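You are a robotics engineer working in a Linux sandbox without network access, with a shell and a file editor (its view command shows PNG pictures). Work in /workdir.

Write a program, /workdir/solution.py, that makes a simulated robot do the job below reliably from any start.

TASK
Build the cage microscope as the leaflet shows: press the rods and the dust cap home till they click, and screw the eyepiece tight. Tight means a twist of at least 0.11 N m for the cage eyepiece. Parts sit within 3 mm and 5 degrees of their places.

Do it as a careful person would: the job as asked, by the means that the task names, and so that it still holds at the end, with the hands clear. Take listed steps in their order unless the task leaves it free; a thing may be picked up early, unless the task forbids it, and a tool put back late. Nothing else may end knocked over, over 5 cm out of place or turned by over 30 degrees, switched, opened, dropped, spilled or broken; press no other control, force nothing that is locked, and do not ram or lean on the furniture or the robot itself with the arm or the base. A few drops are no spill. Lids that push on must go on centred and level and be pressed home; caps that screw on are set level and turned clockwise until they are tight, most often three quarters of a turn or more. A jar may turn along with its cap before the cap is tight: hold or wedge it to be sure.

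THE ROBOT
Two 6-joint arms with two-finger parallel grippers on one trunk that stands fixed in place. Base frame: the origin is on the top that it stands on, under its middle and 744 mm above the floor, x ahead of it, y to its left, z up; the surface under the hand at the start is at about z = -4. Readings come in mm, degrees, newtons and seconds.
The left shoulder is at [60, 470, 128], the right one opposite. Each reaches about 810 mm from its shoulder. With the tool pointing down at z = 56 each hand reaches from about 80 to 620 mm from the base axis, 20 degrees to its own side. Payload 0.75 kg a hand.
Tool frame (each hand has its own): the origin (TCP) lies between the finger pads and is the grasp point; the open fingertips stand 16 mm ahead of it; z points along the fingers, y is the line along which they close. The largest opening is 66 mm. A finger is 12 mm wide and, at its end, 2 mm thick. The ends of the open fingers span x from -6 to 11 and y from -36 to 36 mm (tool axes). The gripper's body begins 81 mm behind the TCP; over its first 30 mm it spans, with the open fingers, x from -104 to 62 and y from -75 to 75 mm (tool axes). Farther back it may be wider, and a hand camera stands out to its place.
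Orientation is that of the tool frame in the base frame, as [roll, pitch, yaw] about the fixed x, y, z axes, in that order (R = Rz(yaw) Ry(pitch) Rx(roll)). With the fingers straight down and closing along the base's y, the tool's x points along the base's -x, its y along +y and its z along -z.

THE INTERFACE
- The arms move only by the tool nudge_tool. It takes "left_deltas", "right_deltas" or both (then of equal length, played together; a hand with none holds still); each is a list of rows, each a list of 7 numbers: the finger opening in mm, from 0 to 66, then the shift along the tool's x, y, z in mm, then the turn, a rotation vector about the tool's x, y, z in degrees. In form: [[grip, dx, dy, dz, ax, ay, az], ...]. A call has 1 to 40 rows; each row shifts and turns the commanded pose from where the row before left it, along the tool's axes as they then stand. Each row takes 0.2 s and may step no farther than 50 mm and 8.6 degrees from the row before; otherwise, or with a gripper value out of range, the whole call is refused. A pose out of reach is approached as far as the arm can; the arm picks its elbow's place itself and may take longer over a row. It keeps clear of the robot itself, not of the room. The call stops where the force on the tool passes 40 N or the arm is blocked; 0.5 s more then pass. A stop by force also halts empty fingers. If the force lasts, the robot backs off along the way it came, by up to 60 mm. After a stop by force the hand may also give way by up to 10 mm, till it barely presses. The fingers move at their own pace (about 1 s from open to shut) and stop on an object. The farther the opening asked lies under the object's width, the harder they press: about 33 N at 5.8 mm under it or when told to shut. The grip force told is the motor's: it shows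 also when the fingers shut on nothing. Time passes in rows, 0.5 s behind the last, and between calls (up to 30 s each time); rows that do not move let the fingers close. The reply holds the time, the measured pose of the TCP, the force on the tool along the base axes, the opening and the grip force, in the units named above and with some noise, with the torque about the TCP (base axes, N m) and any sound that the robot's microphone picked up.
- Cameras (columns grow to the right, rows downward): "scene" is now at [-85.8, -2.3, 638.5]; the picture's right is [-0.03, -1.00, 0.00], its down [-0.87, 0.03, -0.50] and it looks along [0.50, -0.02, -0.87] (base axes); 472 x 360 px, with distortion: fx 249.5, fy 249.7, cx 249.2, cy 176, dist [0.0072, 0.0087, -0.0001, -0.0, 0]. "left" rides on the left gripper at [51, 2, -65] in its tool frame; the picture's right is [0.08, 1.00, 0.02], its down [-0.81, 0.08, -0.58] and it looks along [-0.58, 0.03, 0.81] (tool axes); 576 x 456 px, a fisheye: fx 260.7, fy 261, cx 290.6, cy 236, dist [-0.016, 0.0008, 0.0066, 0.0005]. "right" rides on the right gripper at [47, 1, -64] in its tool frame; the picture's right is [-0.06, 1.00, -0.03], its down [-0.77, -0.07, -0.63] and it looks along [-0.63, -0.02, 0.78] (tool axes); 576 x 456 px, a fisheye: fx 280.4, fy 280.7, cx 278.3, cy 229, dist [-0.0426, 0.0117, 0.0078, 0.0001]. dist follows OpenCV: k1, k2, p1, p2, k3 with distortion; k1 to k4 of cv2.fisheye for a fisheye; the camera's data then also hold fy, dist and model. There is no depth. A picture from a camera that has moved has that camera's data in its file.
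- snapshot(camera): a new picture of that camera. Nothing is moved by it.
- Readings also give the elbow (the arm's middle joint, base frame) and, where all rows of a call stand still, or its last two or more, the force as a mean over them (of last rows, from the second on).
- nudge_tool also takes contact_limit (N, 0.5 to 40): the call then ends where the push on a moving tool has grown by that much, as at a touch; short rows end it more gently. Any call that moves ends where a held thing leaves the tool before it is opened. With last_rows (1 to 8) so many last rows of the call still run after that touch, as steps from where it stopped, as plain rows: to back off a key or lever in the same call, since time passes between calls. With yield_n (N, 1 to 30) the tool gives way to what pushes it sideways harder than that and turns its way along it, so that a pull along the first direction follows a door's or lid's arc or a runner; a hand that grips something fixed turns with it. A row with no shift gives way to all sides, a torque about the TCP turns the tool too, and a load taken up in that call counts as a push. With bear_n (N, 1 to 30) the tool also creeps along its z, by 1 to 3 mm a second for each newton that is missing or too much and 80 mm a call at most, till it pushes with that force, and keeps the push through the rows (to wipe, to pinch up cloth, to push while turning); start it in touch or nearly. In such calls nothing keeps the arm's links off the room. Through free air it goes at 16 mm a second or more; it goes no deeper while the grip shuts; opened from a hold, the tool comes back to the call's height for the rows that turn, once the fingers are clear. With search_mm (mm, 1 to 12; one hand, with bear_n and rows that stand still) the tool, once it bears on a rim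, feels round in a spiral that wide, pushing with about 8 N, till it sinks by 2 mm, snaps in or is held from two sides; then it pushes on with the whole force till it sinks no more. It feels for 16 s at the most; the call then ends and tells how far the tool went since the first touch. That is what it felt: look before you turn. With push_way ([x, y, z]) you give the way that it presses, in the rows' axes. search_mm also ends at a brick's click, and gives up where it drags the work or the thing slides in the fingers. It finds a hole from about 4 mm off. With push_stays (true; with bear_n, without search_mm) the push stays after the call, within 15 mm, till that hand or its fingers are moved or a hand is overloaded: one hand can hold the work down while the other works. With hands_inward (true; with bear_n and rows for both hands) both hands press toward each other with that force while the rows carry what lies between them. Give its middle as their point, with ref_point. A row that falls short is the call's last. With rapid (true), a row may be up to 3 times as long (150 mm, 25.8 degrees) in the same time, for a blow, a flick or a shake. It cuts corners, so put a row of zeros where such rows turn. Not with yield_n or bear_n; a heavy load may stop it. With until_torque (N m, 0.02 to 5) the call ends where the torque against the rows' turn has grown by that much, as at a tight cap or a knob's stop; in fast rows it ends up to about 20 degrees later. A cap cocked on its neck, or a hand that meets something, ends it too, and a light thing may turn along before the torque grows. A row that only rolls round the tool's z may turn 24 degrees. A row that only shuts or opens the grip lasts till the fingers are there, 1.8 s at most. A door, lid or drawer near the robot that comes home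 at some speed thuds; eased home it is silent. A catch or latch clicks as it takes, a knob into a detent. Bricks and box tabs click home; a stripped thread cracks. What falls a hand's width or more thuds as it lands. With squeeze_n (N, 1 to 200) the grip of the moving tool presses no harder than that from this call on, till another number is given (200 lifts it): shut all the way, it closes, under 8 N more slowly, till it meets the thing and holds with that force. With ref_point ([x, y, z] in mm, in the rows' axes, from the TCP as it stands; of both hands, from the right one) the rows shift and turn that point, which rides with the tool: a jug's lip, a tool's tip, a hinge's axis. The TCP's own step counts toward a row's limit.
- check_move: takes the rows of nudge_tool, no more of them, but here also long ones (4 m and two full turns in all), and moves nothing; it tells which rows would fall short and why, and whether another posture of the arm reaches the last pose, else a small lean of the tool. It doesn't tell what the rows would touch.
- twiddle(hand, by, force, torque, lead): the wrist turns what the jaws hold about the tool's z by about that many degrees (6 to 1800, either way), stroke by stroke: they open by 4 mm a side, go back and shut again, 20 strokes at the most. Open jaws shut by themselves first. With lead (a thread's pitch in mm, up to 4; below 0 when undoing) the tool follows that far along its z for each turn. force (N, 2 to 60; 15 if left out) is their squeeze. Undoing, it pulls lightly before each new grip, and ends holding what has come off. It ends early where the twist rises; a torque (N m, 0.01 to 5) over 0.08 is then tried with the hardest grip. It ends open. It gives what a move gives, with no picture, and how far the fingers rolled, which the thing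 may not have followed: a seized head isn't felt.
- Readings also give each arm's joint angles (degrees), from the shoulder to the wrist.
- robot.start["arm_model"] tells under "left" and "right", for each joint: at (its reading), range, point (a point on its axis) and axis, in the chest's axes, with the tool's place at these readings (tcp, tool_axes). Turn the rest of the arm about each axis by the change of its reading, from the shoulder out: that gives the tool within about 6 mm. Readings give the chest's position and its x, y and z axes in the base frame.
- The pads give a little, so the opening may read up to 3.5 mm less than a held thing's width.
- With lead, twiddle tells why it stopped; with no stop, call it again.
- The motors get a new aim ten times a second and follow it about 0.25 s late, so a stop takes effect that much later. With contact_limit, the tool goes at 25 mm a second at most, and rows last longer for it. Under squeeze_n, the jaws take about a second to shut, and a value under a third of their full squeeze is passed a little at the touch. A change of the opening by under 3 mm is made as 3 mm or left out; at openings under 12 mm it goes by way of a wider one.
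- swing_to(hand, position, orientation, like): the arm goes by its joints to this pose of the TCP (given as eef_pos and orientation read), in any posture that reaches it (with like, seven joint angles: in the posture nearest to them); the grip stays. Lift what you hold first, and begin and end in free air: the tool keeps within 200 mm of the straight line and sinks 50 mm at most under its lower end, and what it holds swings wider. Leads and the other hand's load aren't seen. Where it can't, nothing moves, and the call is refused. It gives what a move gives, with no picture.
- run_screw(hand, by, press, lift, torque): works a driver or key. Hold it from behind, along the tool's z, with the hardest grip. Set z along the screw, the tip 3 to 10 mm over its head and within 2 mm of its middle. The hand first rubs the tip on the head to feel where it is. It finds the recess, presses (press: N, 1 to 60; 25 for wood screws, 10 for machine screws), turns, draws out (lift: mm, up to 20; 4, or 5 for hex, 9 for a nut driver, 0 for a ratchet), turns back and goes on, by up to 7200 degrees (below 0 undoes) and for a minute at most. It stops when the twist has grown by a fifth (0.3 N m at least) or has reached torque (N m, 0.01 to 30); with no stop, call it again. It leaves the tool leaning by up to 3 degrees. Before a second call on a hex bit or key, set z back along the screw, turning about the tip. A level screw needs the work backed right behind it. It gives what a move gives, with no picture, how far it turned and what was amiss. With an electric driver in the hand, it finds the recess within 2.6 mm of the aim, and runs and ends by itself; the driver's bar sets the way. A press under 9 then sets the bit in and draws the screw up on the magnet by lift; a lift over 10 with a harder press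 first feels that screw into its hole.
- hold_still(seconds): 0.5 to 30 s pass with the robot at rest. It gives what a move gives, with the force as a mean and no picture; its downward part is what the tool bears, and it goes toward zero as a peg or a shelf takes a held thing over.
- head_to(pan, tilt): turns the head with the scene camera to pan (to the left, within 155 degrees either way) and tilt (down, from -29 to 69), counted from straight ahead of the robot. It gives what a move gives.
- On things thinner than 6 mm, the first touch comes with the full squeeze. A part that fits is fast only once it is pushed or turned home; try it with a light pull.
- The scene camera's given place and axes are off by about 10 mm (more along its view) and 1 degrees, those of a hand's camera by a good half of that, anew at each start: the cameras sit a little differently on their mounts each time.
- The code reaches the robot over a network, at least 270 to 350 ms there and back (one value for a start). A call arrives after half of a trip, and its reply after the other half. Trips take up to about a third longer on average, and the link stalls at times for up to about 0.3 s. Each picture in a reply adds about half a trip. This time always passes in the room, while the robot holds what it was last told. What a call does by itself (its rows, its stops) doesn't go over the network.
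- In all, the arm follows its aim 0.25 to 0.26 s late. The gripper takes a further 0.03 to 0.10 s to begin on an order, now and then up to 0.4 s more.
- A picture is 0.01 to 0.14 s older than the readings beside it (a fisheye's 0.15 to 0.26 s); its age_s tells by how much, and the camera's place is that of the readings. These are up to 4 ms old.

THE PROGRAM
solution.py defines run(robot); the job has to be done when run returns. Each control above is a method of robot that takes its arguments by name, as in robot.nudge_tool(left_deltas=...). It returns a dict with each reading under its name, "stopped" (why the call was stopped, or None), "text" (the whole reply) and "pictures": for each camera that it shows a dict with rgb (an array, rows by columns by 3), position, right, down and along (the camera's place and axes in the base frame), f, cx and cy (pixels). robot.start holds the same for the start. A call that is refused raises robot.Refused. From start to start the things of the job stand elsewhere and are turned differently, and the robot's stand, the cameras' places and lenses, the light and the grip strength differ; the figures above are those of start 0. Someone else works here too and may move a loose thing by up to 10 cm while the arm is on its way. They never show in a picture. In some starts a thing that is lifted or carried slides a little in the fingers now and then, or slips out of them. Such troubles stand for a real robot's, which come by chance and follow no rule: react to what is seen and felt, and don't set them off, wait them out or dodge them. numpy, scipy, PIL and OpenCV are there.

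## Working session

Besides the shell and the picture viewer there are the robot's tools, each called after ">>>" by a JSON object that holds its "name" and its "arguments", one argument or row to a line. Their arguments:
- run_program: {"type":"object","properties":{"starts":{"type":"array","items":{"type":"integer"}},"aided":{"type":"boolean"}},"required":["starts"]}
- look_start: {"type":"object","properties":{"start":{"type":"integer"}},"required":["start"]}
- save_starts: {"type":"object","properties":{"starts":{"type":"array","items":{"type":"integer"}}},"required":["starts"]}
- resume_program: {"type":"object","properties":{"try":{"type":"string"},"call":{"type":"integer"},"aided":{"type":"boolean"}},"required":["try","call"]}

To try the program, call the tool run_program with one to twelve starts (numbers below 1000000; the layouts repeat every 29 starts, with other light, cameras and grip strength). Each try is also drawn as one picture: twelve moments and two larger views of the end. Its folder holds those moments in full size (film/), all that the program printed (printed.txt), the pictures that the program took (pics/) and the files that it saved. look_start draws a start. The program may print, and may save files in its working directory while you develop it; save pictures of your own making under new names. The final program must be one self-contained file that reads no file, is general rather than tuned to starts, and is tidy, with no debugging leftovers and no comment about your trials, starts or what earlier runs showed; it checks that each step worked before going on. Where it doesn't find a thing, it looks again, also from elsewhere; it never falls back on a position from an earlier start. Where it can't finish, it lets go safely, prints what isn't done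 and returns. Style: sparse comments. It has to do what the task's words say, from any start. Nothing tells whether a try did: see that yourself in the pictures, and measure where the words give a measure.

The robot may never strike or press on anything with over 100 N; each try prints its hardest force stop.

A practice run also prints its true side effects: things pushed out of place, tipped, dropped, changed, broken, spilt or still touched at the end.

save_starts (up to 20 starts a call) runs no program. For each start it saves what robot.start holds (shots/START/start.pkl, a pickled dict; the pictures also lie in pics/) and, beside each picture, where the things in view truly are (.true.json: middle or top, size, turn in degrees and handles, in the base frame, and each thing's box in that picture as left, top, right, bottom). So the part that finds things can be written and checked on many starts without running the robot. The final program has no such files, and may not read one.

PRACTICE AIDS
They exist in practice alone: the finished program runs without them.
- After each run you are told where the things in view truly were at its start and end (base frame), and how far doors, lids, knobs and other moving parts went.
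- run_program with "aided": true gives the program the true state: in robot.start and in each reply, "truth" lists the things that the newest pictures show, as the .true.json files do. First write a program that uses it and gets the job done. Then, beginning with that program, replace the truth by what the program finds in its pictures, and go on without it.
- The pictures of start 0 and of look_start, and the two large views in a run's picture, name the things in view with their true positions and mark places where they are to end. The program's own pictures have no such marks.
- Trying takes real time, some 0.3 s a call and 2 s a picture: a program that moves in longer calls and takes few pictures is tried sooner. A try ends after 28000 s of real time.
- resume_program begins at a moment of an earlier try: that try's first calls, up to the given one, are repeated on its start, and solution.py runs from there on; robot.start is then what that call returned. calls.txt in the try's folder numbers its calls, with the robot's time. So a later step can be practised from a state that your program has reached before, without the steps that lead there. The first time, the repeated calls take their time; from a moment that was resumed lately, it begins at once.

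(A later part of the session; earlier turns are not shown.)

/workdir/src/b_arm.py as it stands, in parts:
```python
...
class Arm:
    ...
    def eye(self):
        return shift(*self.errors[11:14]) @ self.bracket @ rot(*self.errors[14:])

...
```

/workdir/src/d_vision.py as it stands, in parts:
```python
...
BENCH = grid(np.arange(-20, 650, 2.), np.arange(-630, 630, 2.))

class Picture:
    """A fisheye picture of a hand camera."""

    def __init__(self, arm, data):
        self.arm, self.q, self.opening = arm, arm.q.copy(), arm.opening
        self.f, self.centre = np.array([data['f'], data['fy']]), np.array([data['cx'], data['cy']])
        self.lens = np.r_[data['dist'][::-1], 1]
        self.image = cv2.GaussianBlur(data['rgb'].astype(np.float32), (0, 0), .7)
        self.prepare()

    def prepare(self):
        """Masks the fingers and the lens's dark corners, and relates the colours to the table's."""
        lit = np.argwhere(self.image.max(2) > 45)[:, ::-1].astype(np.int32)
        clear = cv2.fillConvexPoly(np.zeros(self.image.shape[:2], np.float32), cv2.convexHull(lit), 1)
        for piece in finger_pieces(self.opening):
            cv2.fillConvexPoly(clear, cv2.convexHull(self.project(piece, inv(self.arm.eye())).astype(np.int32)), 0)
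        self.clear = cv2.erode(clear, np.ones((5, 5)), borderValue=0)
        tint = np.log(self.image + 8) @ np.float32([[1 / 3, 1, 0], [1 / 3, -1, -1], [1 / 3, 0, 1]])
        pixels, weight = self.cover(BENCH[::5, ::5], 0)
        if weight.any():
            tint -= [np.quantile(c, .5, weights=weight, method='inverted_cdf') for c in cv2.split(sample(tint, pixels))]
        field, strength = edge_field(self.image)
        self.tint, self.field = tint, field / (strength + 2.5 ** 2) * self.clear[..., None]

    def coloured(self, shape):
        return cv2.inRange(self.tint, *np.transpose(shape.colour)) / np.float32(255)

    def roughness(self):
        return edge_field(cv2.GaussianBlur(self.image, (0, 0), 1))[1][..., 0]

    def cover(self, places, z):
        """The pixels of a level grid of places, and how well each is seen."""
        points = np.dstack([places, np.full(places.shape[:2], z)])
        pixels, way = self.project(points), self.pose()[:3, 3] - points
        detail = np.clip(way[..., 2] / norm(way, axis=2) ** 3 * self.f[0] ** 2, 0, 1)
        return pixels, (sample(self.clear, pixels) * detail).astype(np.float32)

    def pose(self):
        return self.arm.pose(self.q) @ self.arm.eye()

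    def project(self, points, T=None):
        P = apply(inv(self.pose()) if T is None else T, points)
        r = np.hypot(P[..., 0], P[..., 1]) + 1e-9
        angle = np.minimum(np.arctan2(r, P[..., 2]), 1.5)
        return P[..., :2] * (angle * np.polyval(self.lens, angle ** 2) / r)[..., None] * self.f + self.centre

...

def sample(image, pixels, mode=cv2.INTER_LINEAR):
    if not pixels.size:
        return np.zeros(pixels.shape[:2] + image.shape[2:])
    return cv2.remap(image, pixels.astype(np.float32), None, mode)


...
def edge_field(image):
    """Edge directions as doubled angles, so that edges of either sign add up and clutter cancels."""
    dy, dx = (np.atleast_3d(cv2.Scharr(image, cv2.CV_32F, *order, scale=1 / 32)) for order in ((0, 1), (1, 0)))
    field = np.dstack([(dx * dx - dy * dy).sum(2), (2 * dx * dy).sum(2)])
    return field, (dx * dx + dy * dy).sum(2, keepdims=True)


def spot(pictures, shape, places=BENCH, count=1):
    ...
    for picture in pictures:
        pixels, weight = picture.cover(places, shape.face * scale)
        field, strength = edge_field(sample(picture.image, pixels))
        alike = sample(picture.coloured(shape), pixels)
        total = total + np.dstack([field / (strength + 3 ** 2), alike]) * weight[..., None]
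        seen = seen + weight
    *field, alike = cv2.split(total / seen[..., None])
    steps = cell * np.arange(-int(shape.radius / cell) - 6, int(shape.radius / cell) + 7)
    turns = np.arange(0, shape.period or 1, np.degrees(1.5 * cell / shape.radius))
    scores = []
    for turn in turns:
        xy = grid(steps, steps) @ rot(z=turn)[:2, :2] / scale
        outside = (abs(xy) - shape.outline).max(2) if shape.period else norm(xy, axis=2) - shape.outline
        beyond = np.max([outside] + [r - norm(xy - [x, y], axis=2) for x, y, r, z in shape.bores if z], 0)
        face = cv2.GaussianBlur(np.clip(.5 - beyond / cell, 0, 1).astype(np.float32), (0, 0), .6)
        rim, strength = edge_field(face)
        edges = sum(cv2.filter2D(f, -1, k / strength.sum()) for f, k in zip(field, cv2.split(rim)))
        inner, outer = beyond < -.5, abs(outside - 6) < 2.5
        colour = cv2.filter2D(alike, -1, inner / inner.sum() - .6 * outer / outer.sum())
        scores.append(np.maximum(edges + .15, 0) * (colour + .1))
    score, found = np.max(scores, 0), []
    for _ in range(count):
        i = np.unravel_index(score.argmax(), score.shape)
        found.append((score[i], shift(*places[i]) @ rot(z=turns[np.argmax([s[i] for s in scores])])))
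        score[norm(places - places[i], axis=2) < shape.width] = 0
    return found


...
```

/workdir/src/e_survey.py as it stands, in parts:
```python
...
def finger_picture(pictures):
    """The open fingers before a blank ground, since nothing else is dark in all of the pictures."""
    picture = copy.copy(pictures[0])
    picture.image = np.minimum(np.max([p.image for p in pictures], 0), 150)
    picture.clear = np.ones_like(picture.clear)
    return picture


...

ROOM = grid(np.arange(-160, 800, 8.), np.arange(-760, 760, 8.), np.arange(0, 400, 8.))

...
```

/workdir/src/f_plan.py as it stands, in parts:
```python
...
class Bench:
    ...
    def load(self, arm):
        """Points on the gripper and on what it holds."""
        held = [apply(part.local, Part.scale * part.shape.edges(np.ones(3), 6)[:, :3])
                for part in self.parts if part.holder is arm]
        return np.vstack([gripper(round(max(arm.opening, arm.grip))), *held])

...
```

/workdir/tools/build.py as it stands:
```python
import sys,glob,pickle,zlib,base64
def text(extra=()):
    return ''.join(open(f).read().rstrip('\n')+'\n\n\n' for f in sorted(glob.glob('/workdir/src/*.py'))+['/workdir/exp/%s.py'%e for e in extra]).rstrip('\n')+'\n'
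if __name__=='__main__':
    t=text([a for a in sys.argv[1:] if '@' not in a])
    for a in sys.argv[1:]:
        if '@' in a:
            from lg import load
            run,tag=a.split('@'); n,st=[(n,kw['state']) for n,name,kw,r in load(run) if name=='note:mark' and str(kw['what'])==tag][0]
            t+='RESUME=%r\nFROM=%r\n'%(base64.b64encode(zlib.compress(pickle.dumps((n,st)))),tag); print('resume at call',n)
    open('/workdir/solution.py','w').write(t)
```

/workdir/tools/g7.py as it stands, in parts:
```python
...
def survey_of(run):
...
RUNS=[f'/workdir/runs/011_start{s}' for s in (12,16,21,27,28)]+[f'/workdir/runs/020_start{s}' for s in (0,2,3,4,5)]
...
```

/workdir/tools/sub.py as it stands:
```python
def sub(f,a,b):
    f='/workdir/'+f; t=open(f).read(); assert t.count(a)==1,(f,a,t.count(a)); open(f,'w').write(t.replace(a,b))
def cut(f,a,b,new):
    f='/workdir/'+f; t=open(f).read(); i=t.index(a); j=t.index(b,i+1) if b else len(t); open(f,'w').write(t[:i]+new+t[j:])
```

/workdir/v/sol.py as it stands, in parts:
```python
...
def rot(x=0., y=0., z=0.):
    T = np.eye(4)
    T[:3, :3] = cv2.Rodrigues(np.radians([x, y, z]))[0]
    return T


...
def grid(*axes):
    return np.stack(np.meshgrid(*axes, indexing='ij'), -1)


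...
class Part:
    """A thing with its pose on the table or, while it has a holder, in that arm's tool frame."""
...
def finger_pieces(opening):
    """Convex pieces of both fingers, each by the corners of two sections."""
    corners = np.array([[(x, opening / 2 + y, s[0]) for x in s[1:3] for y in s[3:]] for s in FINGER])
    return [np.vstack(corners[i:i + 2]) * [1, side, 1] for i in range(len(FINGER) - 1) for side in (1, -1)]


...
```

```bash
cd /workdir; grep -v " fit " runs/025_start3/dev.txt | cut -c1-190; cat runs/025_start3/printed.txt
```

```text
[579] ==== mark 12 real 0
[579] take eyepiece right cost 7.38 lean 98 [  42.   37.   75.    3.   78. -157.] [ 82.  31.  86. -10.  65.  86.] to [130.   0.  16.]
[588] hover [ 0.53 -0.04  0.38] [ 0.04 -0.05 -0.11] 5
[591] opening 29.9 width 31.06
[600] take eyepiece right cost 2.86 lean -45 [  63.   45.   71.   39.   91. -127.] [ 36.  12. 100.  45.  83.  68.] to [ 277. -129.  135.]
[610] hover [0.02 0.34 0.59] [-0.24  0.02 -0.28] 5
[613] opening 29.5 width 31.06
[629] hover [ 0.32 -0.54 -0.73] [-0.37 -0.05 -0.22] 10
[630]   sink eyepiece [  0.25   0.27 130.82] ([269.0, -130.0, 153.0], -34.0, 1) [ 1.8 -0.5  6.2]
[631]   glide eyepiece [  0.61   0.67 130.66] ([269.0, -129.0, 153.0], -35.0, 0) [ 3.3 -0.9  9.1]
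[632]   move eyepiece [  0.61   0.69 130.65] ([269.0, -130.0, 153.0], -34.0, 0) [-1.   0.2  4.5]
[650] hover [ 0.14 -0.56  1.08] [-0.12 -0.15  0.07] 10
[652]   roll -217 -159.52 [ -1.1   -0.08 165.77] [0.07, -0.05, -0.07] [-1.7 -1.  -0.7] [([269.0, -130.0, 9.0], 89.0), ([270.0, -130.0, 153.0], -34.0)]
[653]   roll 2 -158.08 [ -1.4   -0.49 165.86] [0.07, -0.01, 0.1] [-0.2 -1.8 -1.3] [([269.0, -130.0, 9.0], 89.0), ([270.0, -130.0, 153.0], -34.0)]
[654]   roll 2 -155.55 [ -0.19  -0.88 165.92] [-0.06, 0.05, 0.06] [1.9 3.4 0.4] [([269.0, -130.0, 9.0], 89.0), ([270.0, -130.0, 153.0], -34.0)]
[655]   roll 2 -153.18 [ -0.3   -0.28 165.7 ] [0.07, -0.04, 0.03] [ 0.6  0.3 -0.7] [([269.0, -130.0, 9.0], 89.0), ([270.0, -130.0, 153.0], -34.0)]
[656]   roll 2 -150.36 [ -0.79  -0.79 165.69] [-0.05, 0.06, 0.08] [2.  2.2 0. ] [([269.0, -130.0, 9.0], 89.0), ([270.0, -130.0, 153.0], -34.0)]
[657]   roll 2 -147.85 [ -1.1   -0.39 165.78] [0.1, 0.01, 0.05] [-0.1  0.4 -0.2] [([269.0, -130.0, 9.0], 89.0), ([270.0, -130.0, 153.0], -34.0)]
[658]   roll -2 -149.37 [ -1.4   -0.09 165.85] [0.01, -0.06, -0.06] [ 0.4 -0.3 -1.1] [([269.0, -130.0, 9.0], 89.0), ([270.0, -130.0, 153.0], -34.0)]
[660]   roll 280 129.49 [  0.11   0.04 165.72] [0.05, -0.07, 0.08] [1.  0.1 0. ] [([269.0, -130.0, 9.0], 89.0), ([270.0, -130.0, 153.0], 48.0)]
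[662]   roll -280 -149.25 [ -0.39   0.13 165.79] [0.02, -0.01, -0.08] [ 0.6  1.5 -1.3] [([269.0, -130.0, 9.0], 89.0), ([269.0, -130.0, 152.0], 48.0)]
[664]   roll 280 129.59 [  0.2    0.34 165.71] [-0.07, 0.03, 0.08] [0.2 2.1 0. ] [([269.0, -130.0, 9.0], 89.0), ([269.0, -130.0, 152.0], 130.0)]
[666]   roll -280 -149.06 [  0.21  -0.16 165.71] [-0.03, 0.07, -0.1] [0.5 1.6 1.2] [([269.0, -130.0, 9.0], 89.0), ([269.0, -130.0, 152.0], 130.0)]
[668]   roll 280 129.44 [  0.51   0.55 165.73] [-0.04, -0.01, 0.11] [ 1.4  3.  -0.4] [([269.0, -130.0, 9.0], 89.0), ([269.0, -130.0, 152.0], -148.0)]
[670]   roll -280 -148.66 [  0.01   0.15 165.71] [0.03, -0.01, -0.1] [ 0.6  1.7 -0.3] [([269.0, -130.0, 9.0], 89.0), ([269.0, -130.0, 151.0], -148.0)]
[672]   roll 280 129.86 [  0.3    0.85 165.71] [0.02, -0.05, 0.1] [1.3 3.  0.1] [([269.0, -130.0, 9.0], 89.0), ([269.0, -130.0, 151.0], -67.0)]
[674]   roll -280 -148.7 [ -0.19   0.54 165.79] [0.02, 0.02, -0.11] [ 1.   1.9 -0.8] [([269.0, -130.0, 9.0], 89.0), ([269.0, -130.0, 150.0], -66.0)]
[676]    ! nudge_tool {'stopped': 'stopped in row 14 (right hand): the torque grew by the amount asked; the commanded pose is now the measured one', 'stopped in row 14 (right hand)': 'the to
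[676] TROUBLE stopped in row 14 (right hand): the torque grew by the amount asked; the commanded pose is now the m < carry_out build_in screw roll send command
[676]   roll 280 -3.54 [  0.41   0.75 166.02] [0.03, -0.08, -0.28] [-1.3 -1.   0.1] [([269.0, -130.0, 9.0], 89.0), ([269.0, -130.0, 150.0], 148.0)]
[678]   roll 2 -1.48 [  0.21   0.45 165.91] [-0.01, 0.12, 0.07] [0.8 2.8 0.4] [([269.0, -130.0, 9.0], 89.0), ([269.0, -131.0, 150.0], 146.0)]
[679]   roll 2 0.68 [  0.41   0.76 166.03] [-0.04, 0.09, 0.3] [ 0.5  0.1 -0.1] [([269.0, -130.0, 9.0], 89.0), ([269.0, -130.0, 150.0], 144.0)]
[680]   roll 2 2.76 [  0.51   0.77 166.02] [0.03, 0.04, 0.44] [-1.  -1.6  0. ] [([269.0, -130.0, 9.0], 89.0), ([269.0, -130.0, 150.0], 144.0)]
[682]   move [ 0.2 -0.2 -3. ]
[686] done eyepiece [ -0.07   0.03 127.53] True ([269.0, -130.0, 150.0], 144.0, 0) ([269.0, -130.0, 9.0], 89.0, 0)
[686] ==== mark 13 real 227
[686] take dust cap right cost 3.93 lean 15 [78. 44. 63. -2. 60.  3.] [ 57.  -0. 101.  -0.  67.  -3.] to [ 277. -129.  163.]
[699] hover [-0.57 -0.37 -1.57] [-0.04 -0.11  0.32] 10
[702] opening 30.6 width 32.1
[737] hover [ 0.3  -0.13  0.23] [-0.27 -0.18 -0.4 ] 30
[738]   sink dust cap [  0.08  -0.15 163.46] ([270.0, -130.0, 174.0], 170.0, 0) [1.  0.3 2.1]
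[739]   move dust cap [  0.9   -0.55 158.18] ([270.0, -129.0, 168.0], 170.0, 0) [-0.6  0.6  9.9]
[740]   bear dust cap [  0.88  -0.74 158.21] ([270.0, -129.0, 168.0], 170.0, 0) [-0.2  0.3  9.6]
[741]   bear dust cap [  0.78  -0.96 158.01] ([270.0, -129.0, 168.0], 170.0, 0) [ 0.   0.2 13.6]
[742]    ! nudge_tool {'heard': 'snap'}
[742]   bear dust cap [  0.53  -0.68 157.06] ([270.0, -129.0, 167.0], 170.0, 1) [ 0.1  1.1 16.9]
[749] done dust cap [ -0.45   0.01 157.61] True ([269.0, -130.0, 167.0], 170.0, 0) ([269.0, -130.0, 9.0], 89.0, 0)
[752] END 14 real 310
The microscope is built.
```

```bash
cd /workdir; df -h . | tail -1; du -sh runs; nproc; free -g | head -2; python3 tools/build.py dev e8
```

```text
/dev/vda        252G  2.6G   79G   4% /
1.1G	runs
2
               total        used        free      shared  buff/cache   available
Mem:               3           0           3           0           0           3
```

>>> {"name": "run_program", "arguments": {
  "starts": [1,2,6,7,12,13,16,21,23,26,27,28],
  "aided": true
}}

```text
start 1: the simulator could not run this start; take another

start 2: the simulator could not run this start; take another

start 6: the simulator could not run this start; take another

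start 7: the simulator could not run this start; take another

start 12: the simulator could not run this start; take another

start 13: the simulator could not run this start; take another

start 16: the simulator could not run this start; take another

start 21: the simulator could not run this start; take another

start 23: the simulator could not run this start; take another

start 26: the simulator could not run this start; take another

start 27: the simulator could not run this start; take another

start 28: the simulator could not run this start; take another
```

```bash
cd /workdir; ls runs | tail -15; ls -la runs/026* 2>/dev/null | head -30; dmesg 2>/dev/null | tail -5; ps aux --sort=-rss | head -5 | cut -c1-200; free -m
```

```text
023_start3
024_start3
025_start3
026_start1
026_start12
026_start13
026_start16
026_start2
026_start21
026_start23
026_start26
026_start27
026_start28
026_start6
026_start7
runs/026_start1:
total 7572
drwxr-xr-x  4 agent agent    4096 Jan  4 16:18 .
drwxr-xr-x 58 agent agent    4096 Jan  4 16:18 ..
drwxr-xr-x  2 agent agent    4096 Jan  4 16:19 .link
-rw-r--r--  1 agent agent       0 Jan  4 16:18 dev.txt
-rw-r--r--  1 agent agent 7660519 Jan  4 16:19 log.pkl
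drwxr-xr-x  2 agent agent    4096 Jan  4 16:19 pics
-rw-r--r--  1 agent agent       0 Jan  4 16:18 printed.txt
-rw-r--r--  1 agent agent   71401 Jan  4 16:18 solution.py

runs/026_start12:
total 8260
drwxr-xr-x  4 agent agent    4096 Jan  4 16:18 .
drwxr-xr-x 58 agent agent    4096 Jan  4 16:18 ..
drwxr-xr-x  2 agent agent    4096 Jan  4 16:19 .link
-rw-r--r--  1 agent agent       0 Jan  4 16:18 dev.txt
-rw-r--r--  1 agent agent 8365418 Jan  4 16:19 log.pkl
drwxr-xr-x  2 agent agent    4096 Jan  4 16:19 pics
-rw-r--r--  1 agent agent       0 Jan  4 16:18 printed.txt
-rw-r--r--  1 agent agent   71401 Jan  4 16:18 solution.py

runs/026_start13:
total 7908
drwxr-xr-x  4 agent agent    4096 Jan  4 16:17 .
drwxr-xr-x 58 agent agent    4096 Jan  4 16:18 ..
drwxr-xr-x  2 agent agent    4096 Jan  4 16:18 .link
-rw-r--r--  1 agent agent       0 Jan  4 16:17 dev.txt
-rw-r--r--  1 agent agent 8004469 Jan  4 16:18 log.pkl
drwxr-xr-x  2 agent agent    4096 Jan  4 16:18 pics
USER       PID %CPU %MEM    VSZ   RSS TTY      STAT START   TIME COMMAND
root         1  0.3  0.3  65620 13860 ?        S<Ll 12:07   0:57 /process_api --firecracker-init --addr 0.0.0.0:2024 --max-ws-buffer-size 32768 --block-local-connections --log-vsock-port 5002 --contro
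agent    18307  0.0  0.1   7112  4196 ?        R    16:49   0:00 ps aux --sort=-rss
agent    18309  0.0  0.0   7696  3388 ?        S    16:49   0:00 cut -c1-200
               total        used        free      shared  buff/cache   available
Mem:            3984         346        3648          13         210        3637
Swap:              0           0           0
```

```bash
cd /workdir/tools; python3 - < /tmp/mem.py | cut -c1-140
```

```text
import 134 peak 108 now 0.6
load 143 peak 143 now 0.7
pics 337 peak 337 now 1.5
cal 506 peak 382 now 52.5
room 506 peak 365 now 54.1
seek 506 peak 380 now 62.9
         19080438 function calls (19064838 primitive calls) in 59.178 seconds

   Ordered by: cumulative time
   List reduced from 318 to 22 due to restriction <22>

   ncalls  tottime  percall  cumtime  percall filename:lineno(function)
        1    0.003    0.003   49.244   49.244 /workdir/v/sol.py:743(calibrate)
      110    1.162    0.011   34.939    0.318 /workdir/v/sol.py:542(spot)
        2    0.005    0.002   22.843   11.421 /workdir/v/sol.py:729(identify)
     3606   20.167    0.006   20.167    0.006 {filter2D}
        5    0.002    0.000   15.958    3.192 /workdir/v/sol.py:699(sightings)
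    93003    4.381    0.000   15.016    0.000 /workdir/v/sol.py:463(project)
     5655    0.112    0.000   14.673    0.003 {built-in method builtins.sum}
     3606    0.015    0.000   13.500    0.004 /workdir/v/sol.py:562(<genexpr>)
      571    0.144    0.000   10.274    0.018 /workdir/v/sol.py:519(improve)
     4465    0.057    0.000   10.057    0.002 /workdir/v/sol.py:521(misses)
    69301    0.199    0.000    9.760    0.000 /workdir/v/sol.py:508(misses)
    84095    0.123    0.000    8.278    0.000 /workdir/v/sol.py:460(pose)
   394686    7.891    0.000    7.891    0.000 {method 'reduce' of 'numpy.ufunc' objects}
        9    0.000    0.000    7.870    0.874 /workdir/v/sol.py:713(adjust)
     5444    0.329    0.000    7.782    0.001 /workdir/v/sol.py:469(outline)
      184    0.010    0.000    7.695    0.042 /workdir/v/sol.py:595(fit)
       13    0.010    0.001    7.546    0.580 /workdir/v/sol.py:661(tumbled)
    85247    0.188    0.000    7.073    0.000 /workdir/v/sol.py:127(pose)
     2160    0.683    0.000    6.848    0.003 /workdir/v/sol.py:453(cover)
     2938    0.290    0.000    5.803    0.002 /workdir/v/sol.py:490(match)
   692344    1.241    0.000    5.576    0.000 /workdir/v/sol.py:20(rot)
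    85247    0.851    0.000    5.496    0.000 /workdir/v/sol.py:72(links)
```

```bash
cd /workdir/tools; cat > /tmp/ed.py <<'E'
from sub import *
d='src/d_vision.py'
cut(d,"class Picture:","    def coloured(",'''class Picture:
    """A fisheye picture of a hand camera. Its larger derived images are kept for a few pictures only."""

    def __init__(self, arm, data):
        self.arm, self.q, self.opening, self.rgb = arm, arm.q.copy(), arm.opening, data['rgb']
        self.f, self.centre = np.array([data['f'], data['fy']]), np.array([data['cx'], data['cy']])
        self.lens = np.r_[data['dist'][::-1], 1]
        self.prepare()

    def prepare(self):
        """Masks the fingers and the lens's dark corners, and finds the table's colour."""
        lit = np.argwhere(self.image.max(2) > 45)[:, ::-1].astype(np.int32)
        clear = cv2.fillConvexPoly(np.zeros(self.image.shape[:2], np.uint8), cv2.convexHull(lit), 1)
        for piece in finger_pieces(self.opening):
            cv2.fillConvexPoly(clear, cv2.convexHull(self.project(piece, inv(self.arm.eye())).astype(np.int32)), 0)
        self.clear = cv2.erode(clear, np.ones((5, 5)), borderValue=0)
        pixels, weight = self.cover(BENCH[::5, ::5], 0)
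        self.table = np.float32([np.quantile(channel, .5, weights=weight + 1e-9, method='inverted_cdf')
                                 for channel in cv2.split(tint_of(sample(self.image, pixels)))])

    @property
    @functools.lru_cache(3)
    def image(self):
        return cv2.GaussianBlur(self.rgb.astype(np.float32), (0, 0), .7)

    @property
    @functools.lru_cache(8)
    def field(self):
        field, strength = edge_field(self.image)
        return field / (strength + 2.5 ** 2) * self.clear[..., None]

    @property
    def tint(self):
        return tint_of(self.image) - self.table

''')
sub(d,"def sample(image","""def tint_of(image):
    return cv2.transform(np.log(image + 8), np.float32([[1 / 3, 1 / 3, 1 / 3], [1, -1, 0], [0, -1, 1]]))


def sample(image""")
sub(d,"""    turns = np.arange(0, shape.period or 1, np.degrees(1.5 * cell / shape.radius))
    scores = []
    for turn in turns:
""","""    score, turns = np.zeros_like(alike), np.zeros_like(alike)
    for turn in np.arange(0, shape.period or 1, np.degrees(1.5 * cell / shape.radius)):
""")
sub(d,"""        scores.append(np.maximum(edges + .15, 0) * (colour + .1))
    score, found = np.max(scores, 0), []
""","""        fitness = np.maximum(edges + .15, 0) * (colour + .1)
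        turns[fitness > score], score = turn, np.maximum(score, fitness)
    found = []
""")
sub(d,"rot(z=turns[np.argmax([s[i] for s in scores])])","rot(z=turns[i])")
e='src/e_survey.py'
sub(e,"    picture.image = np.minimum(np.max([p.image for p in pictures], 0), 150)\n","    picture.rgb = np.minimum(np.max([p.rgb for p in pictures], 0), 150)\n")
sub(e,"ROOM = grid(np.arange(-160, 800, 8.), np.arange(-760, 760, 8.), np.arange(0, 400, 8.))","ROOM = grid(*[np.arange(a, b, 8, np.int16) for a, b in ((-160, 800), (-760, 760), (0, 400))])")
E
python3 - < /tmp/ed.py; python3 - < /tmp/mem.py | cut -c1-140 | head -6; rm -rf ../runs/026_*/log.pkl; python3 - <<'E'
from g7 import *
for run in RUNS[5:7]+RUNS[:1]:
    f='/workdir/v/S_'+os.path.basename(run)+'.pkl'; E,s,pp,th=pickle.load(open(f,'rb')); os.remove(f)
    A,pics,parts,th=survey_of(run); print(len(pp),len(parts),s,Part.scale,*[a.errors-e for a,e in zip(A,E)])
E
```

```text
import 95 peak 89 now 0.5
load 123 peak 123 now 0.6
pics 143 peak 143 now 1.1
cal 212 peak 182 now 61.0
room 248 peak 202 now 62.7
seek 248 peak 221 now 72.6
12 11 1.034201339325175 1.0338272296902329 [ 0.01 -0.12 -0.1   0.    0.05  0.03 -0.02 -0.   -0.01  0.01  0.02  0.02  0.04 -0.05  0.   -0.02  0.  ] [-0.02  0.12  0.06 -0.01  0.01  0.01 -0.    0.01 -0.   -0.01  0.02  0.02 -0.02 -0.08 -0.    0.01 -0.01]
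12 11 1.0234868376426396 1.022960148229408 [ 0.01 -0.09 -0.02 -0.03 -0.02  0.    0.02  0.01 -0.   -0.02 -0.11 -0.15  0.34  0.28  0.04 -0.09  0.09] [-0.02  0.09 -0.02  0.    0.   -0.01 -0.    0.    0.    0.   -0.   -0.   -0.    0.03  0.    0.    0.  ]
12 11 0.9313512269795821 0.9314273309446462 [-0.01 -0.03 -0.16  0.01  0.01  0.   -0.01 -0.01  0.    0.02 -0.02  0.03  0.01 -0.14 -0.01 -0.01  0.02] [-0.02  0.05 -0.23 -0.    0.    0.   -0.   -0.02  0.    0.01  0.02  0.05 -0.04 -0.13 -0.01  0.01 -0.03]
```

>>> {"name": "run_program", "arguments": {
  "starts": [1,2,12,13,16,21,23,26,27,28],
  "aided": true
}}

```text
start 1: the program ran to its end; ended at 2140 s after 1037 calls; force stops 0; side effects: none; picture: runs/027_start1/film.png
truly, at the start (base frame, mm): cage base middle [300.0, -51.0, 8.0], turned -166.0 degrees; lamp puck middle [204.0, 189.0, 11.0], turned -50.0 degrees; cage plate middle [150.0, -135.0, 2.0], turned -63.0 degrees; target cell middle [107.0, 189.0, 5.0], turned -2.0 degrees; short spacer tube middle [252.0, -159.0, 6.0], turned 120.0 degrees; cage plate middle [21.0, -167.0, 2.0], turned -17.0 degrees; objective cell middle [270.0, 280.0, 5.0], turned 55.0 degrees; long spacer tube middle [375.0, -288.0, 12.0], turned -87.0 degrees; head plate middle [399.0, -228.0, 4.0], turned -114.0 degrees; cage rod middle [101.0, 112.0, 65.0], turned -104.0 degrees; cage rod middle [146.0, 116.0, 65.0], turned -65.0 degrees; cage rod middle [192.0, 116.0, 65.0], turned -90.0 degrees; cage rod middle [236.0, 119.0, 65.0], turned -87.0 degrees; cage eyepiece middle [92.0, -200.0, 11.0], turned -72.0 degrees; dust cap middle [201.0, -254.0, 3.0], turned 2.0 degrees; cage parts tray middle [517.0, -453.0, 14.0], turned -127.0 degrees
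truly, at the end (base frame, mm): cage base middle [300.0, -51.0, 8.0], turned -166.0 degrees; lamp puck middle [300.0, -50.0, 21.0], turned -50.0 degrees; cage plate middle [301.0, -50.0, 42.0], turned -76.0 degrees; short spacer tube middle [301.0, -50.0, 59.0], turned -46.0 degrees; cage plate middle [301.0, -50.0, 75.0], turned -76.0 degrees; long spacer tube middle [299.0, -49.0, 98.0], turned -59.0 degrees; head plate middle [300.0, -51.0, 123.0], turned 104.0 degrees; cage rod middle [325.0, -65.0, 71.0], turned 9.0 degrees; cage rod middle [286.0, -75.0, 71.0], turned 52.0 degrees; cage rod middle [276.0, -36.0, 71.0], turned 8.0 degrees; cage rod middle [315.0, -26.0, 71.0], turned 29.0 degrees; cage eyepiece middle [328.0, 122.0, 11.0], turned -60.0 degrees; dust cap middle [201.0, -254.0, 3.0], turned 2.0 degrees; steering mirror middle [324.0, 448.0, 40.0], turned -103.0 degrees; expander lens middle [378.0, 435.0, 40.0], turned -103.0 degrees; phase plate holder middle [266.0, 461.0, 28.0], turned -103.0 degrees
Stopped: the fingers missed the eyepiece. Not built in: eyepiece, dust cap

start 2: the program ran to its end; ended at 1650 s after 820 calls; force stops 0; side effects: none; picture: runs/027_start2/film.png
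truly, at the start (base frame, mm): cage base middle [280.0, 17.0, 7.0], turned 178.0 degrees; lamp puck middle [287.0, -266.0, 10.0], turned 168.0 degrees; cage plate middle [408.0, -70.0, 1.0], turned -89.0 degrees; target cell middle [382.0, 240.0, 4.0], turned -116.0 degrees; short spacer tube middle [374.0, -131.0, 5.0], turned 148.0 degrees; cage plate middle [483.0, 119.0, 1.0], turned 46.0 degrees; objective cell middle [458.0, 335.0, 4.0], turned 54.0 degrees; long spacer tube middle [218.0, -223.0, 11.0], turned 34.0 degrees; head plate middle [363.0, -249.0, 4.0], turned 35.0 degrees; cage rod middle [233.0, 185.0, 65.0], turned -53.0 degrees; cage rod middle [279.0, 175.0, 65.0], turned -99.0 degrees; cage rod middle [324.0, 166.0, 65.0], turned -101.0 degrees; cage rod middle [369.0, 156.0, 65.0], turned -144.0 degrees; cage eyepiece middle [314.0, 323.0, 10.0], turned 76.0 degrees; dust cap middle [302.0, 237.0, 2.0], turned 87.0 degrees; cage parts tray middle [547.0, -447.0, 11.0], turned -114.0 degrees
truly, at the end (base frame, mm): cage base middle [280.0, 17.0, 7.0], turned 178.0 degrees; lamp puck middle [279.0, 18.0, 21.0], turned -14.0 degrees; cage plate middle [280.0, 17.0, 75.0], turned -2.0 degrees; short spacer tube middle [279.0, 18.0, 59.0], turned 148.0 degrees; cage plate middle [280.0, 17.0, 42.0], turned -2.0 degrees; long spacer tube middle [280.0, 17.0, 98.0], turned 2.0 degrees; head plate middle [279.0, 17.0, 123.0], turned -2.0 degrees; cage rod middle [301.0, 37.0, 71.0], turned 4.0 degrees; cage rod middle [300.0, -4.0, 71.0], turned 94.0 degrees; cage rod middle [258.0, -3.0, 71.0], turned -15.0 degrees; cage rod middle [260.0, 39.0, 71.0], turned -71.0 degrees; cage eyepiece middle [462.0, -1.0, 10.0], turned 80.0 degrees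; dust cap middle [302.0, 237.0, 2.0], turned 87.0 degrees; steering mirror middle [368.0, 497.0, 44.0], turned -74.0 degrees; phase plate holder middle [304.0, 479.0, 30.0], turned -74.0 degrees; expander lens middle [426.0, 514.0, 44.0], turned -74.0 degrees
Stopped: the fingers missed the eyepiece. Not built in: eyepiece, dust cap

start 12: the program ran to its end; ended at 1810 s after 894 calls; force stops 0; side effects: none; picture: runs/027_start12/film.png
truly, at the start (base frame, mm): cage base middle [413.0, 18.0, 5.0], turned 90.0 degrees; lamp puck middle [509.0, -106.0, 8.0], turned -36.0 degrees; cage plate middle [147.0, -169.0, -1.0], turned 113.0 degrees; target cell middle [306.0, -5.0, 2.0], turned -115.0 degrees; short spacer tube middle [180.0, 166.0, 3.0], turned 138.0 degrees; cage plate middle [422.0, -232.0, -1.0], turned 86.0 degrees; objective cell middle [179.0, 44.0, 2.0], turned -150.0 degrees; long spacer tube middle [523.0, -283.0, 9.0], turned -156.0 degrees; head plate middle [491.0, 217.0, 2.0], turned 16.0 degrees; cage rod middle [318.0, 132.0, 57.0], turned 24.0 degrees; cage rod middle [360.0, 128.0, 57.0], turned -79.0 degrees; cage rod middle [399.0, 131.0, 57.0], turned 114.0 degrees; cage rod middle [441.0, 130.0, 57.0], turned 127.0 degrees; cage eyepiece middle [343.0, -218.0, 8.0], turned -54.0 degrees; dust cap middle [399.0, -85.0, 0.0], turned -130.0 degrees; rod stand middle [380.0, 130.0, 7.0], turned -90.0 degrees
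truly, at the end (base frame, mm): cage base middle [392.0, 36.0, 5.0], turned 91.0 degrees; lamp puck middle [392.0, 36.0, 17.0], turned 55.0 degrees; cage plate middle [392.0, 36.0, 37.0], turned -89.0 degrees; short spacer tube middle [392.0, 37.0, 52.0], turned 172.0 degrees; cage plate middle [392.0, 36.0, 67.0], turned -89.0 degrees; long spacer tube middle [393.0, 35.0, 87.0], turned -53.0 degrees; head plate middle [392.0, 37.0, 110.0], turned 90.0 degrees; cage rod middle [373.0, 55.0, 63.0], turned 34.0 degrees; cage rod middle [373.0, 17.0, 63.0], turned 155.0 degrees; cage rod middle [411.0, 18.0, 63.0], turned 48.0 degrees; cage rod middle [410.0, 55.0, 63.0], turned 101.0 degrees; cage eyepiece middle [282.0, -82.0, 7.0], turned -113.0 degrees; dust cap middle [399.0, -85.0, 0.0], turned -130.0 degrees; steering mirror middle [311.0, 489.0, 38.0], turned -88.0 degrees; expander lens middle [366.0, 491.0, 38.0], turned -88.0 degrees; cube platform middle [424.0, 494.0, 27.0], turned -88.0 degrees
Stopped: the fingers missed the eyepiece. Not built in: eyepiece, dust cap

start 13: the program ran to its end; ended at 1556 s after 738 calls; force stops 0; side effects: none; picture: runs/027_start13/film.png
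truly, at the start (base frame, mm): cage base middle [321.0, 0.0, 10.0], turned -81.0 degrees; lamp puck middle [113.0, 164.0, 13.0], turned 117.0 degrees; cage plate middle [469.0, 73.0, 4.0], turned -60.0 degrees; target cell middle [181.0, -15.0, 7.0], turned 134.0 degrees; short spacer tube middle [460.0, -157.0, 8.0], turned 101.0 degrees; cage plate middle [211.0, 111.0, 4.0], turned 5.0 degrees; objective cell middle [409.0, 328.0, 7.0], turned 67.0 degrees; long spacer tube middle [464.0, 222.0, 14.0], turned -168.0 degrees; head plate middle [356.0, -282.0, 7.0], turned -38.0 degrees; cage rod middle [312.0, 227.0, 66.0], turned -81.0 degrees; cage rod middle [349.0, 204.0, 66.0], turned -139.0 degrees; cage rod middle [393.0, 189.0, 66.0], turned -82.0 degrees; cage rod middle [434.0, 167.0, 66.0], turned -128.0 degrees; cage eyepiece middle [357.0, -125.0, 13.0], turned -154.0 degrees; dust cap middle [274.0, -147.0, 5.0], turned -13.0 degrees; rod stand middle [373.0, 195.0, 12.0], turned -115.0 degrees
truly, at the end (base frame, mm): cage base middle [321.0, 0.0, 10.0], turned -81.0 degrees; cage plate middle [321.0, 0.0, 76.0], turned 9.0 degrees; short spacer tube middle [323.0, 1.0, 60.0], turned 173.0 degrees; cage plate middle [321.0, 0.0, 44.0], turned -171.0 degrees; long spacer tube middle [322.0, -1.0, 98.0], turned 9.0 degrees; head plate middle [321.0, 0.0, 122.0], turned 99.0 degrees; cage rod middle [344.0, -17.0, 72.0], turned 114.0 degrees; cage rod middle [298.0, 16.0, 72.0], turned 90.0 degrees; cage rod middle [338.0, 22.0, 72.0], turned 136.0 degrees; cage rod middle [305.0, -23.0, 72.0], turned -137.0 degrees; cage eyepiece middle [357.0, -124.0, 13.0], turned 122.0 degrees; dust cap middle [274.0, -147.0, 5.0], turned -13.0 degrees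; steering mirror middle [339.0, 484.0, 46.0], turned -88.0 degrees; expander lens middle [398.0, 486.0, 46.0], turned -88.0 degrees; phase plate holder middle [275.0, 482.0, 32.0], turned -88.0 degrees; cube platform middle [460.0, 488.0, 33.0], turned -88.0 degrees

start 16: the program ran to its end; ended at 1286 s after 664 calls; force stops 0; side effects: none; picture: runs/027_start16/film.png
truly, at the start (base frame, mm): cage base middle [343.0, -204.0, 11.0], turned 80.0 degrees; lamp puck middle [366.0, 100.0, 14.0], turned 79.0 degrees; cage plate middle [216.0, -284.0, 5.0], turned 137.0 degrees; target cell middle [474.0, 9.0, 8.0], turned 24.0 degrees; short spacer tube middle [248.0, -522.0, 9.0], turned 156.0 degrees; cage plate middle [452.0, -326.0, 5.0], turned 159.0 degrees; objective cell middle [150.0, -237.0, 8.0], turned -130.0 degrees; long spacer tube middle [315.0, -489.0, 15.0], turned -162.0 degrees; head plate middle [103.0, -331.0, 7.0], turned 71.0 degrees; cage rod middle [175.0, -84.0, 66.0], turned -19.0 degrees; cage rod middle [219.0, -70.0, 66.0], turned -33.0 degrees; cage rod middle [259.0, -55.0, 66.0], turned 171.0 degrees; cage rod middle [300.0, -38.0, 66.0], turned 100.0 degrees; cage eyepiece middle [389.0, -388.0, 14.0], turned 109.0 degrees; dust cap middle [495.0, -144.0, 6.0], turned -155.0 degrees; expander lens middle [309.0, 295.0, 43.0], turned -100.0 degrees
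truly, at the end (base frame, mm): cage base middle [343.0, -204.0, 11.0], turned 80.0 degrees; lamp puck middle [344.0, -205.0, 24.0], turned -37.0 degrees; cage plate middle [344.0, -204.0, 45.0], turned -10.0 degrees; short spacer tube middle [344.0, -204.0, 60.0], turned -5.0 degrees; cage plate middle [344.0, -204.0, 76.0], turned -10.0 degrees; objective cell middle [343.0, -203.0, 85.0], turned -156.0 degrees; long spacer tube middle [343.0, -204.0, 98.0], turned -98.0 degrees; head plate middle [103.0, -331.0, 7.0], turned 71.0 degrees; cage rod middle [320.0, -220.0, 72.0], turned 55.0 degrees; cage rod middle [327.0, -181.0, 72.0], turned -2.0 degrees; cage rod middle [359.0, -227.0, 72.0], turned 139.0 degrees; cage rod middle [366.0, -188.0, 72.0], turned -3.0 degrees; cage eyepiece middle [389.0, -388.0, 14.0], turned 109.0 degrees; dust cap middle [495.0, -144.0, 6.0], turned -155.0 degrees; steering mirror middle [255.0, 305.0, 43.0], turned -100.0 degrees; expander lens middle [309.0, 295.0, 43.0], turned -100.0 degrees
Stopped: the head plate cannot be reached. Not built in: head plate, eyepiece, dust cap

start 21: the program ran to its end; ended at 1970 s after 921 calls; force stops 0; side effects: none; picture: runs/027_start21/film.png
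truly, at the start (base frame, mm): cage base middle [312.0, 12.0, 4.0], turned 15.0 degrees; lamp puck middle [188.0, -290.0, 6.0], turned 80.0 degrees; cage plate middle [415.0, -287.0, -2.0], turned 9.0 degrees; target cell middle [488.0, 201.0, 1.0], turned 4.0 degrees; short spacer tube middle [314.0, -106.0, 2.0], turned 98.0 degrees; cage plate middle [69.0, -86.0, -2.0], turned -162.0 degrees; objective cell middle [92.0, 235.0, 1.0], turned -105.0 degrees; long spacer tube middle [372.0, 297.0, 7.0], turned 59.0 degrees; head plate middle [224.0, -231.0, 0.0], turned -30.0 degrees; cage rod middle [282.0, 169.0, 58.0], turned -137.0 degrees; cage rod middle [326.0, 172.0, 58.0], turned -91.0 degrees; cage rod middle [371.0, 169.0, 58.0], turned -95.0 degrees; cage rod middle [412.0, 166.0, 58.0], turned -120.0 degrees; cage eyepiece middle [451.0, -64.0, 6.0], turned 44.0 degrees; dust cap middle [181.0, -81.0, -1.0], turned 18.0 degrees; rod stand middle [349.0, 170.0, 5.0], turned -91.0 degrees
truly, at the end (base frame, mm): cage base middle [312.0, 12.0, 4.0], turned 15.0 degrees; lamp puck middle [313.0, 12.0, 16.0], turned -11.0 degrees; cage plate middle [313.0, 12.0, 36.0], turned 105.0 degrees; short spacer tube middle [313.0, 14.0, 52.0], turned -68.0 degrees; cage plate middle [313.0, 12.0, 67.0], turned 105.0 degrees; long spacer tube middle [312.0, 13.0, 88.0], turned -106.0 degrees; head plate middle [313.0, 12.0, 112.0], turned 105.0 degrees; cage rod middle [336.0, -1.0, 63.0], turned 120.0 degrees; cage rod middle [326.0, 36.0, 63.0], turned 89.0 degrees; cage rod middle [288.0, 26.0, 63.0], turned -82.0 degrees; cage rod middle [299.0, -11.0, 63.0], turned -118.0 degrees; cage eyepiece middle [350.0, -112.0, 6.0], turned 32.0 degrees; dust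 cap middle [181.0, -81.0, -1.0], turned 18.0 degrees; steering mirror middle [316.0, 525.0, 36.0], turned -110.0 degrees; expander lens middle [367.0, 506.0, 36.0], turned -110.0 degrees; cube platform middle [421.0, 486.0, 25.0], turned -110.0 degrees
Stopped: the fingers missed the eyepiece. Not built in: eyepiece, dust cap

start 23: the program ran to its end; ended at 1499 s after 737 calls; force stops 1, the hardest at 41 N; side effects: none; picture: runs/027_start23/film.png
truly, at the start (base frame, mm): cage base middle [262.0, -52.0, 3.0], turned 171.0 degrees; lamp puck middle [41.0, -160.0, 6.0], turned -133.0 degrees; cage plate middle [56.0, -255.0, -3.0], turned -126.0 degrees; target cell middle [410.0, -304.0, 0.0], turned -144.0 degrees; short spacer tube middle [399.0, -96.0, 1.0], turned 136.0 degrees; cage plate middle [202.0, -275.0, -3.0], turned 51.0 degrees; objective cell middle [180.0, -141.0, 0.0], turned 18.0 degrees; long spacer tube middle [109.0, 218.0, 7.0], turned 129.0 degrees; head plate middle [275.0, -354.0, 0.0], turned -136.0 degrees; cage rod middle [223.0, 80.0, 58.0], turned -87.0 degrees; cage rod middle [267.0, 69.0, 58.0], turned -85.0 degrees; cage rod middle [308.0, 59.0, 58.0], turned -50.0 degrees; cage rod middle [352.0, 49.0, 58.0], turned -69.0 degrees; cage eyepiece middle [315.0, -192.0, 6.0], turned 158.0 degrees; dust cap middle [415.0, 59.0, -2.0], turned 76.0 degrees; rod stand middle [288.0, 62.0, 5.0], turned -104.0 degrees
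truly, at the end (base frame, mm): cage base middle [262.0, -52.0, 3.0], turned 171.0 degrees; lamp puck middle [263.0, -52.0, 16.0], turned -112.0 degrees; cage plate middle [56.0, -255.0, -3.0], turned -126.0 degrees; target cell middle [410.0, -304.0, 0.0], turned -144.0 degrees; short spacer tube middle [399.0, -96.0, 1.0], turned 136.0 degrees; cage plate middle [202.0, -275.0, -3.0], turned 51.0 degrees; objective cell middle [180.0, -141.0, 0.0], turned 18.0 degrees; long spacer tube middle [109.0, 218.0, 7.0], turned 129.0 degrees; head plate middle [275.0, -354.0, 0.0], turned -136.0 degrees; cage rod middle [246.0, -29.0, 64.0], turned -9.0 degrees; cage rod middle [240.0, -68.0, 64.0], turned -158.0 degrees; cage rod middle [305.0, -58.0, 18.0], turned -57.0 degrees; cage rod middle [350.0, 48.0, 58.0], turned -68.0 degrees; cage eyepiece middle [315.0, -192.0, 6.0], turned 158.0 degrees; dust cap middle [415.0, 59.0, -2.0], turned 76.0 degrees; steering mirror middle [283.0, 390.0, 37.0], turned -93.0 degrees
Stopped: the rod is not fast. Not built in: rod, rod, plate, target cell, short tube, plate, objective, long tube, head plate, eyepiece, dust cap

start 26: the program ran to its end; ended at 1445 s after 713 calls; force stops 0; side effects: none; picture: runs/027_start26/film.png
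truly, at the start (base frame, mm): cage base middle [322.0, -2.0, 4.0], turned -99.0 degrees; lamp puck middle [505.0, 288.0, 7.0], turned -8.0 degrees; cage plate middle [514.0, 215.0, -2.0], turned 149.0 degrees; target cell middle [161.0, 105.0, 1.0], turned 27.0 degrees; short spacer tube middle [521.0, 121.0, 2.0], turned 125.0 degrees; cage plate middle [433.0, 85.0, -2.0], turned -118.0 degrees; objective cell middle [95.0, -95.0, 1.0], turned 171.0 degrees; long spacer tube middle [504.0, 40.0, 8.0], turned 143.0 degrees; head plate middle [340.0, -305.0, 0.0], turned 103.0 degrees; cage rod middle [292.0, 197.0, 60.0], turned -129.0 degrees; cage rod middle [338.0, 189.0, 60.0], turned -104.0 degrees; cage rod middle [382.0, 176.0, 60.0], turned -101.0 degrees; cage rod middle [427.0, 165.0, 60.0], turned -121.0 degrees; cage eyepiece middle [433.0, -69.0, 7.0], turned -26.0 degrees; dust cap middle [145.0, 223.0, -1.0], turned -126.0 degrees; rod stand middle [361.0, 181.0, 6.0], turned -104.0 degrees
truly, at the end (base frame, mm): cage base middle [322.0, -2.0, 4.0], turned -99.0 degrees; lamp puck middle [322.0, -2.0, 17.0], turned -47.0 degrees; cage plate middle [321.0, -2.0, 70.0], turned 82.0 degrees; short spacer tube middle [322.0, -2.0, 54.0], turned -18.0 degrees; cage plate middle [322.0, -2.0, 38.0], turned -98.0 degrees; long spacer tube middle [321.0, -2.0, 92.0], turned 16.0 degrees; head plate middle [322.0, -2.0, 116.0], turned 171.0 degrees; cage rod middle [344.0, 15.0, 66.0], turned 0.0 degrees; cage rod middle [299.0, -18.0, 66.0], turned -23.0 degrees; cage rod middle [305.0, 21.0, 66.0], turned -17.0 degrees; cage rod middle [338.0, -24.0, 66.0], turned -142.0 degrees; cage eyepiece middle [322.0, -2.0, 139.0], turned 165.0 degrees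; dust cap middle [321.0, -2.0, 156.0], turned 89.0 degrees; steering mirror middle [317.0, 555.0, 40.0], turned -89.0 degrees; expander lens middle [376.0, 556.0, 40.0], turned -89.0 degrees; phase plate holder middle [252.0, 554.0, 27.0], turned -89.0 degrees
The microscope is built.

start 27: the program ran to its end; ended at 783 s after 406 calls; force stops 0; side effects: none; picture: runs/027_start27/film.png
truly, at the start (base frame, mm): cage base middle [291.0, 58.0, 4.0], turned -173.0 degrees; lamp puck middle [93.0, 29.0, 7.0], turned 156.0 degrees; cage plate middle [501.0, -171.0, -2.0], turned 57.0 degrees; target cell middle [252.0, -138.0, 1.0], turned 17.0 degrees; short spacer tube middle [380.0, 358.0, 2.0], turned 52.0 degrees; cage plate middle [431.0, -43.0, -2.0], turned 47.0 degrees; objective cell middle [351.0, 244.0, 1.0], turned -7.0 degrees; long spacer tube middle [247.0, -245.0, 9.0], turned -61.0 degrees; head plate middle [129.0, -209.0, 1.0], turned 19.0 degrees; cage rod middle [216.0, 202.0, 64.0], turned -121.0 degrees; cage rod middle [268.0, 192.0, 64.0], turned -101.0 degrees; cage rod middle [310.0, 183.0, 64.0], turned -133.0 degrees; cage rod middle [362.0, 173.0, 64.0], turned -101.0 degrees; cage eyepiece middle [296.0, 348.0, 7.0], turned 159.0 degrees; dust cap middle [344.0, -205.0, -1.0], turned -18.0 degrees; phase plate middle [441.0, 417.0, 20.0], turned -78.0 degrees
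truly, at the end (base frame, mm): cage base middle [291.0, 58.0, 4.0], turned -173.0 degrees; lamp puck middle [291.0, 57.0, 18.0], turned -1.0 degrees; cage plate middle [501.0, -171.0, -2.0], turned 57.0 degrees; target cell middle [252.0, -138.0, 1.0], turned 17.0 degrees; short spacer tube middle [380.0, 358.0, 2.0], turned 52.0 degrees; cage plate middle [431.0, -43.0, -2.0], turned 47.0 degrees; objective cell middle [351.0, 244.0, 1.0], turned -7.0 degrees; long spacer tube middle [247.0, -245.0, 9.0], turned -61.0 degrees; head plate middle [129.0, -209.0, 1.0], turned 19.0 degrees; cage rod middle [216.0, 202.0, 64.0], turned -121.0 degrees; cage rod middle [268.0, 192.0, 64.0], turned -101.0 degrees; cage rod middle [304.0, 122.0, 31.0], turned -104.0 degrees; cage rod middle [310.0, 82.0, 71.0], turned 142.0 degrees; cage eyepiece middle [296.0, 348.0, 7.0], turned 159.0 degrees; dust cap middle [344.0, -205.0, -1.0], turned -18.0 degrees; steering mirror middle [285.0, 509.0, 36.0], turned -70.0 degrees
Stopped: the rod cannot be reached. Not built in: rod, rod, rod, plate, target cell, short tube, plate, objective, long tube, head plate, eyepiece, dust cap

start 28: the program ran to its end; ended at 1593 s after 793 calls; force stops 0; side effects: none; picture: runs/027_start28/film.png
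truly, at the start (base frame, mm): cage base middle [463.0, 365.0, 5.0], turned 96.0 degrees; lamp puck middle [455.0, -230.0, 8.0], turned -99.0 degrees; cage plate middle [475.0, -150.0, -1.0], turned -47.0 degrees; target cell middle [234.0, 266.0, 2.0], turned 174.0 degrees; short spacer tube middle [354.0, 296.0, 3.0], turned 23.0 degrees; cage plate middle [325.0, 55.0, -1.0], turned 121.0 degrees; objective cell middle [198.0, -264.0, 2.0], turned 65.0 degrees; long spacer tube middle [392.0, 9.0, 9.0], turned 61.0 degrees; head plate middle [238.0, -12.0, 2.0], turned -25.0 degrees; cage rod middle [249.0, 163.0, 64.0], turned -129.0 degrees; cage rod middle [299.0, 164.0, 64.0], turned -90.0 degrees; cage rod middle [344.0, 165.0, 64.0], turned -91.0 degrees; cage rod middle [392.0, 164.0, 64.0], turned -91.0 degrees; cage eyepiece middle [418.0, 61.0, 8.0], turned -117.0 degrees; dust cap middle [376.0, -247.0, 0.0], turned 149.0 degrees; steering mirror middle [312.0, 556.0, 39.0], turned -87.0 degrees
truly, at the end (base frame, mm): cage base middle [463.0, 365.0, 5.0], turned 96.0 degrees; cage plate middle [464.0, 365.0, 74.0], turned 96.0 degrees; cage plate middle [463.0, 366.0, 41.0], turned -174.0 degrees; long spacer tube middle [464.0, 366.0, 97.0], turned 96.0 degrees; head plate middle [463.0, 365.0, 123.0], turned -85.0 degrees; cage rod middle [486.0, 347.0, 70.0], turned 29.0 degrees; cage rod middle [444.0, 342.0, 70.0], turned -172.0 degrees; cage rod middle [440.0, 384.0, 70.0], turned -85.0 degrees; cage rod middle [482.0, 389.0, 70.0], turned -9.0 degrees; cage eyepiece middle [463.0, 365.0, 147.0], turned -50.0 degrees; dust cap middle [463.0, 365.0, 165.0], turned -25.0 degrees; steering mirror middle [312.0, 556.0, 39.0], turned -87.0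 degrees; expander lens middle [369.0, 559.0, 39.0], turned -87.0 degrees; phase plate middle [389.0, 476.0, 22.0], turned -90.0 degrees; phase plate holder middle [250.0, 553.0, 26.0], turned -87.0 degrees; beam splitter cube middle [311.0, 428.0, 5.0], turned -144.0 degrees
The microscope is built.
```

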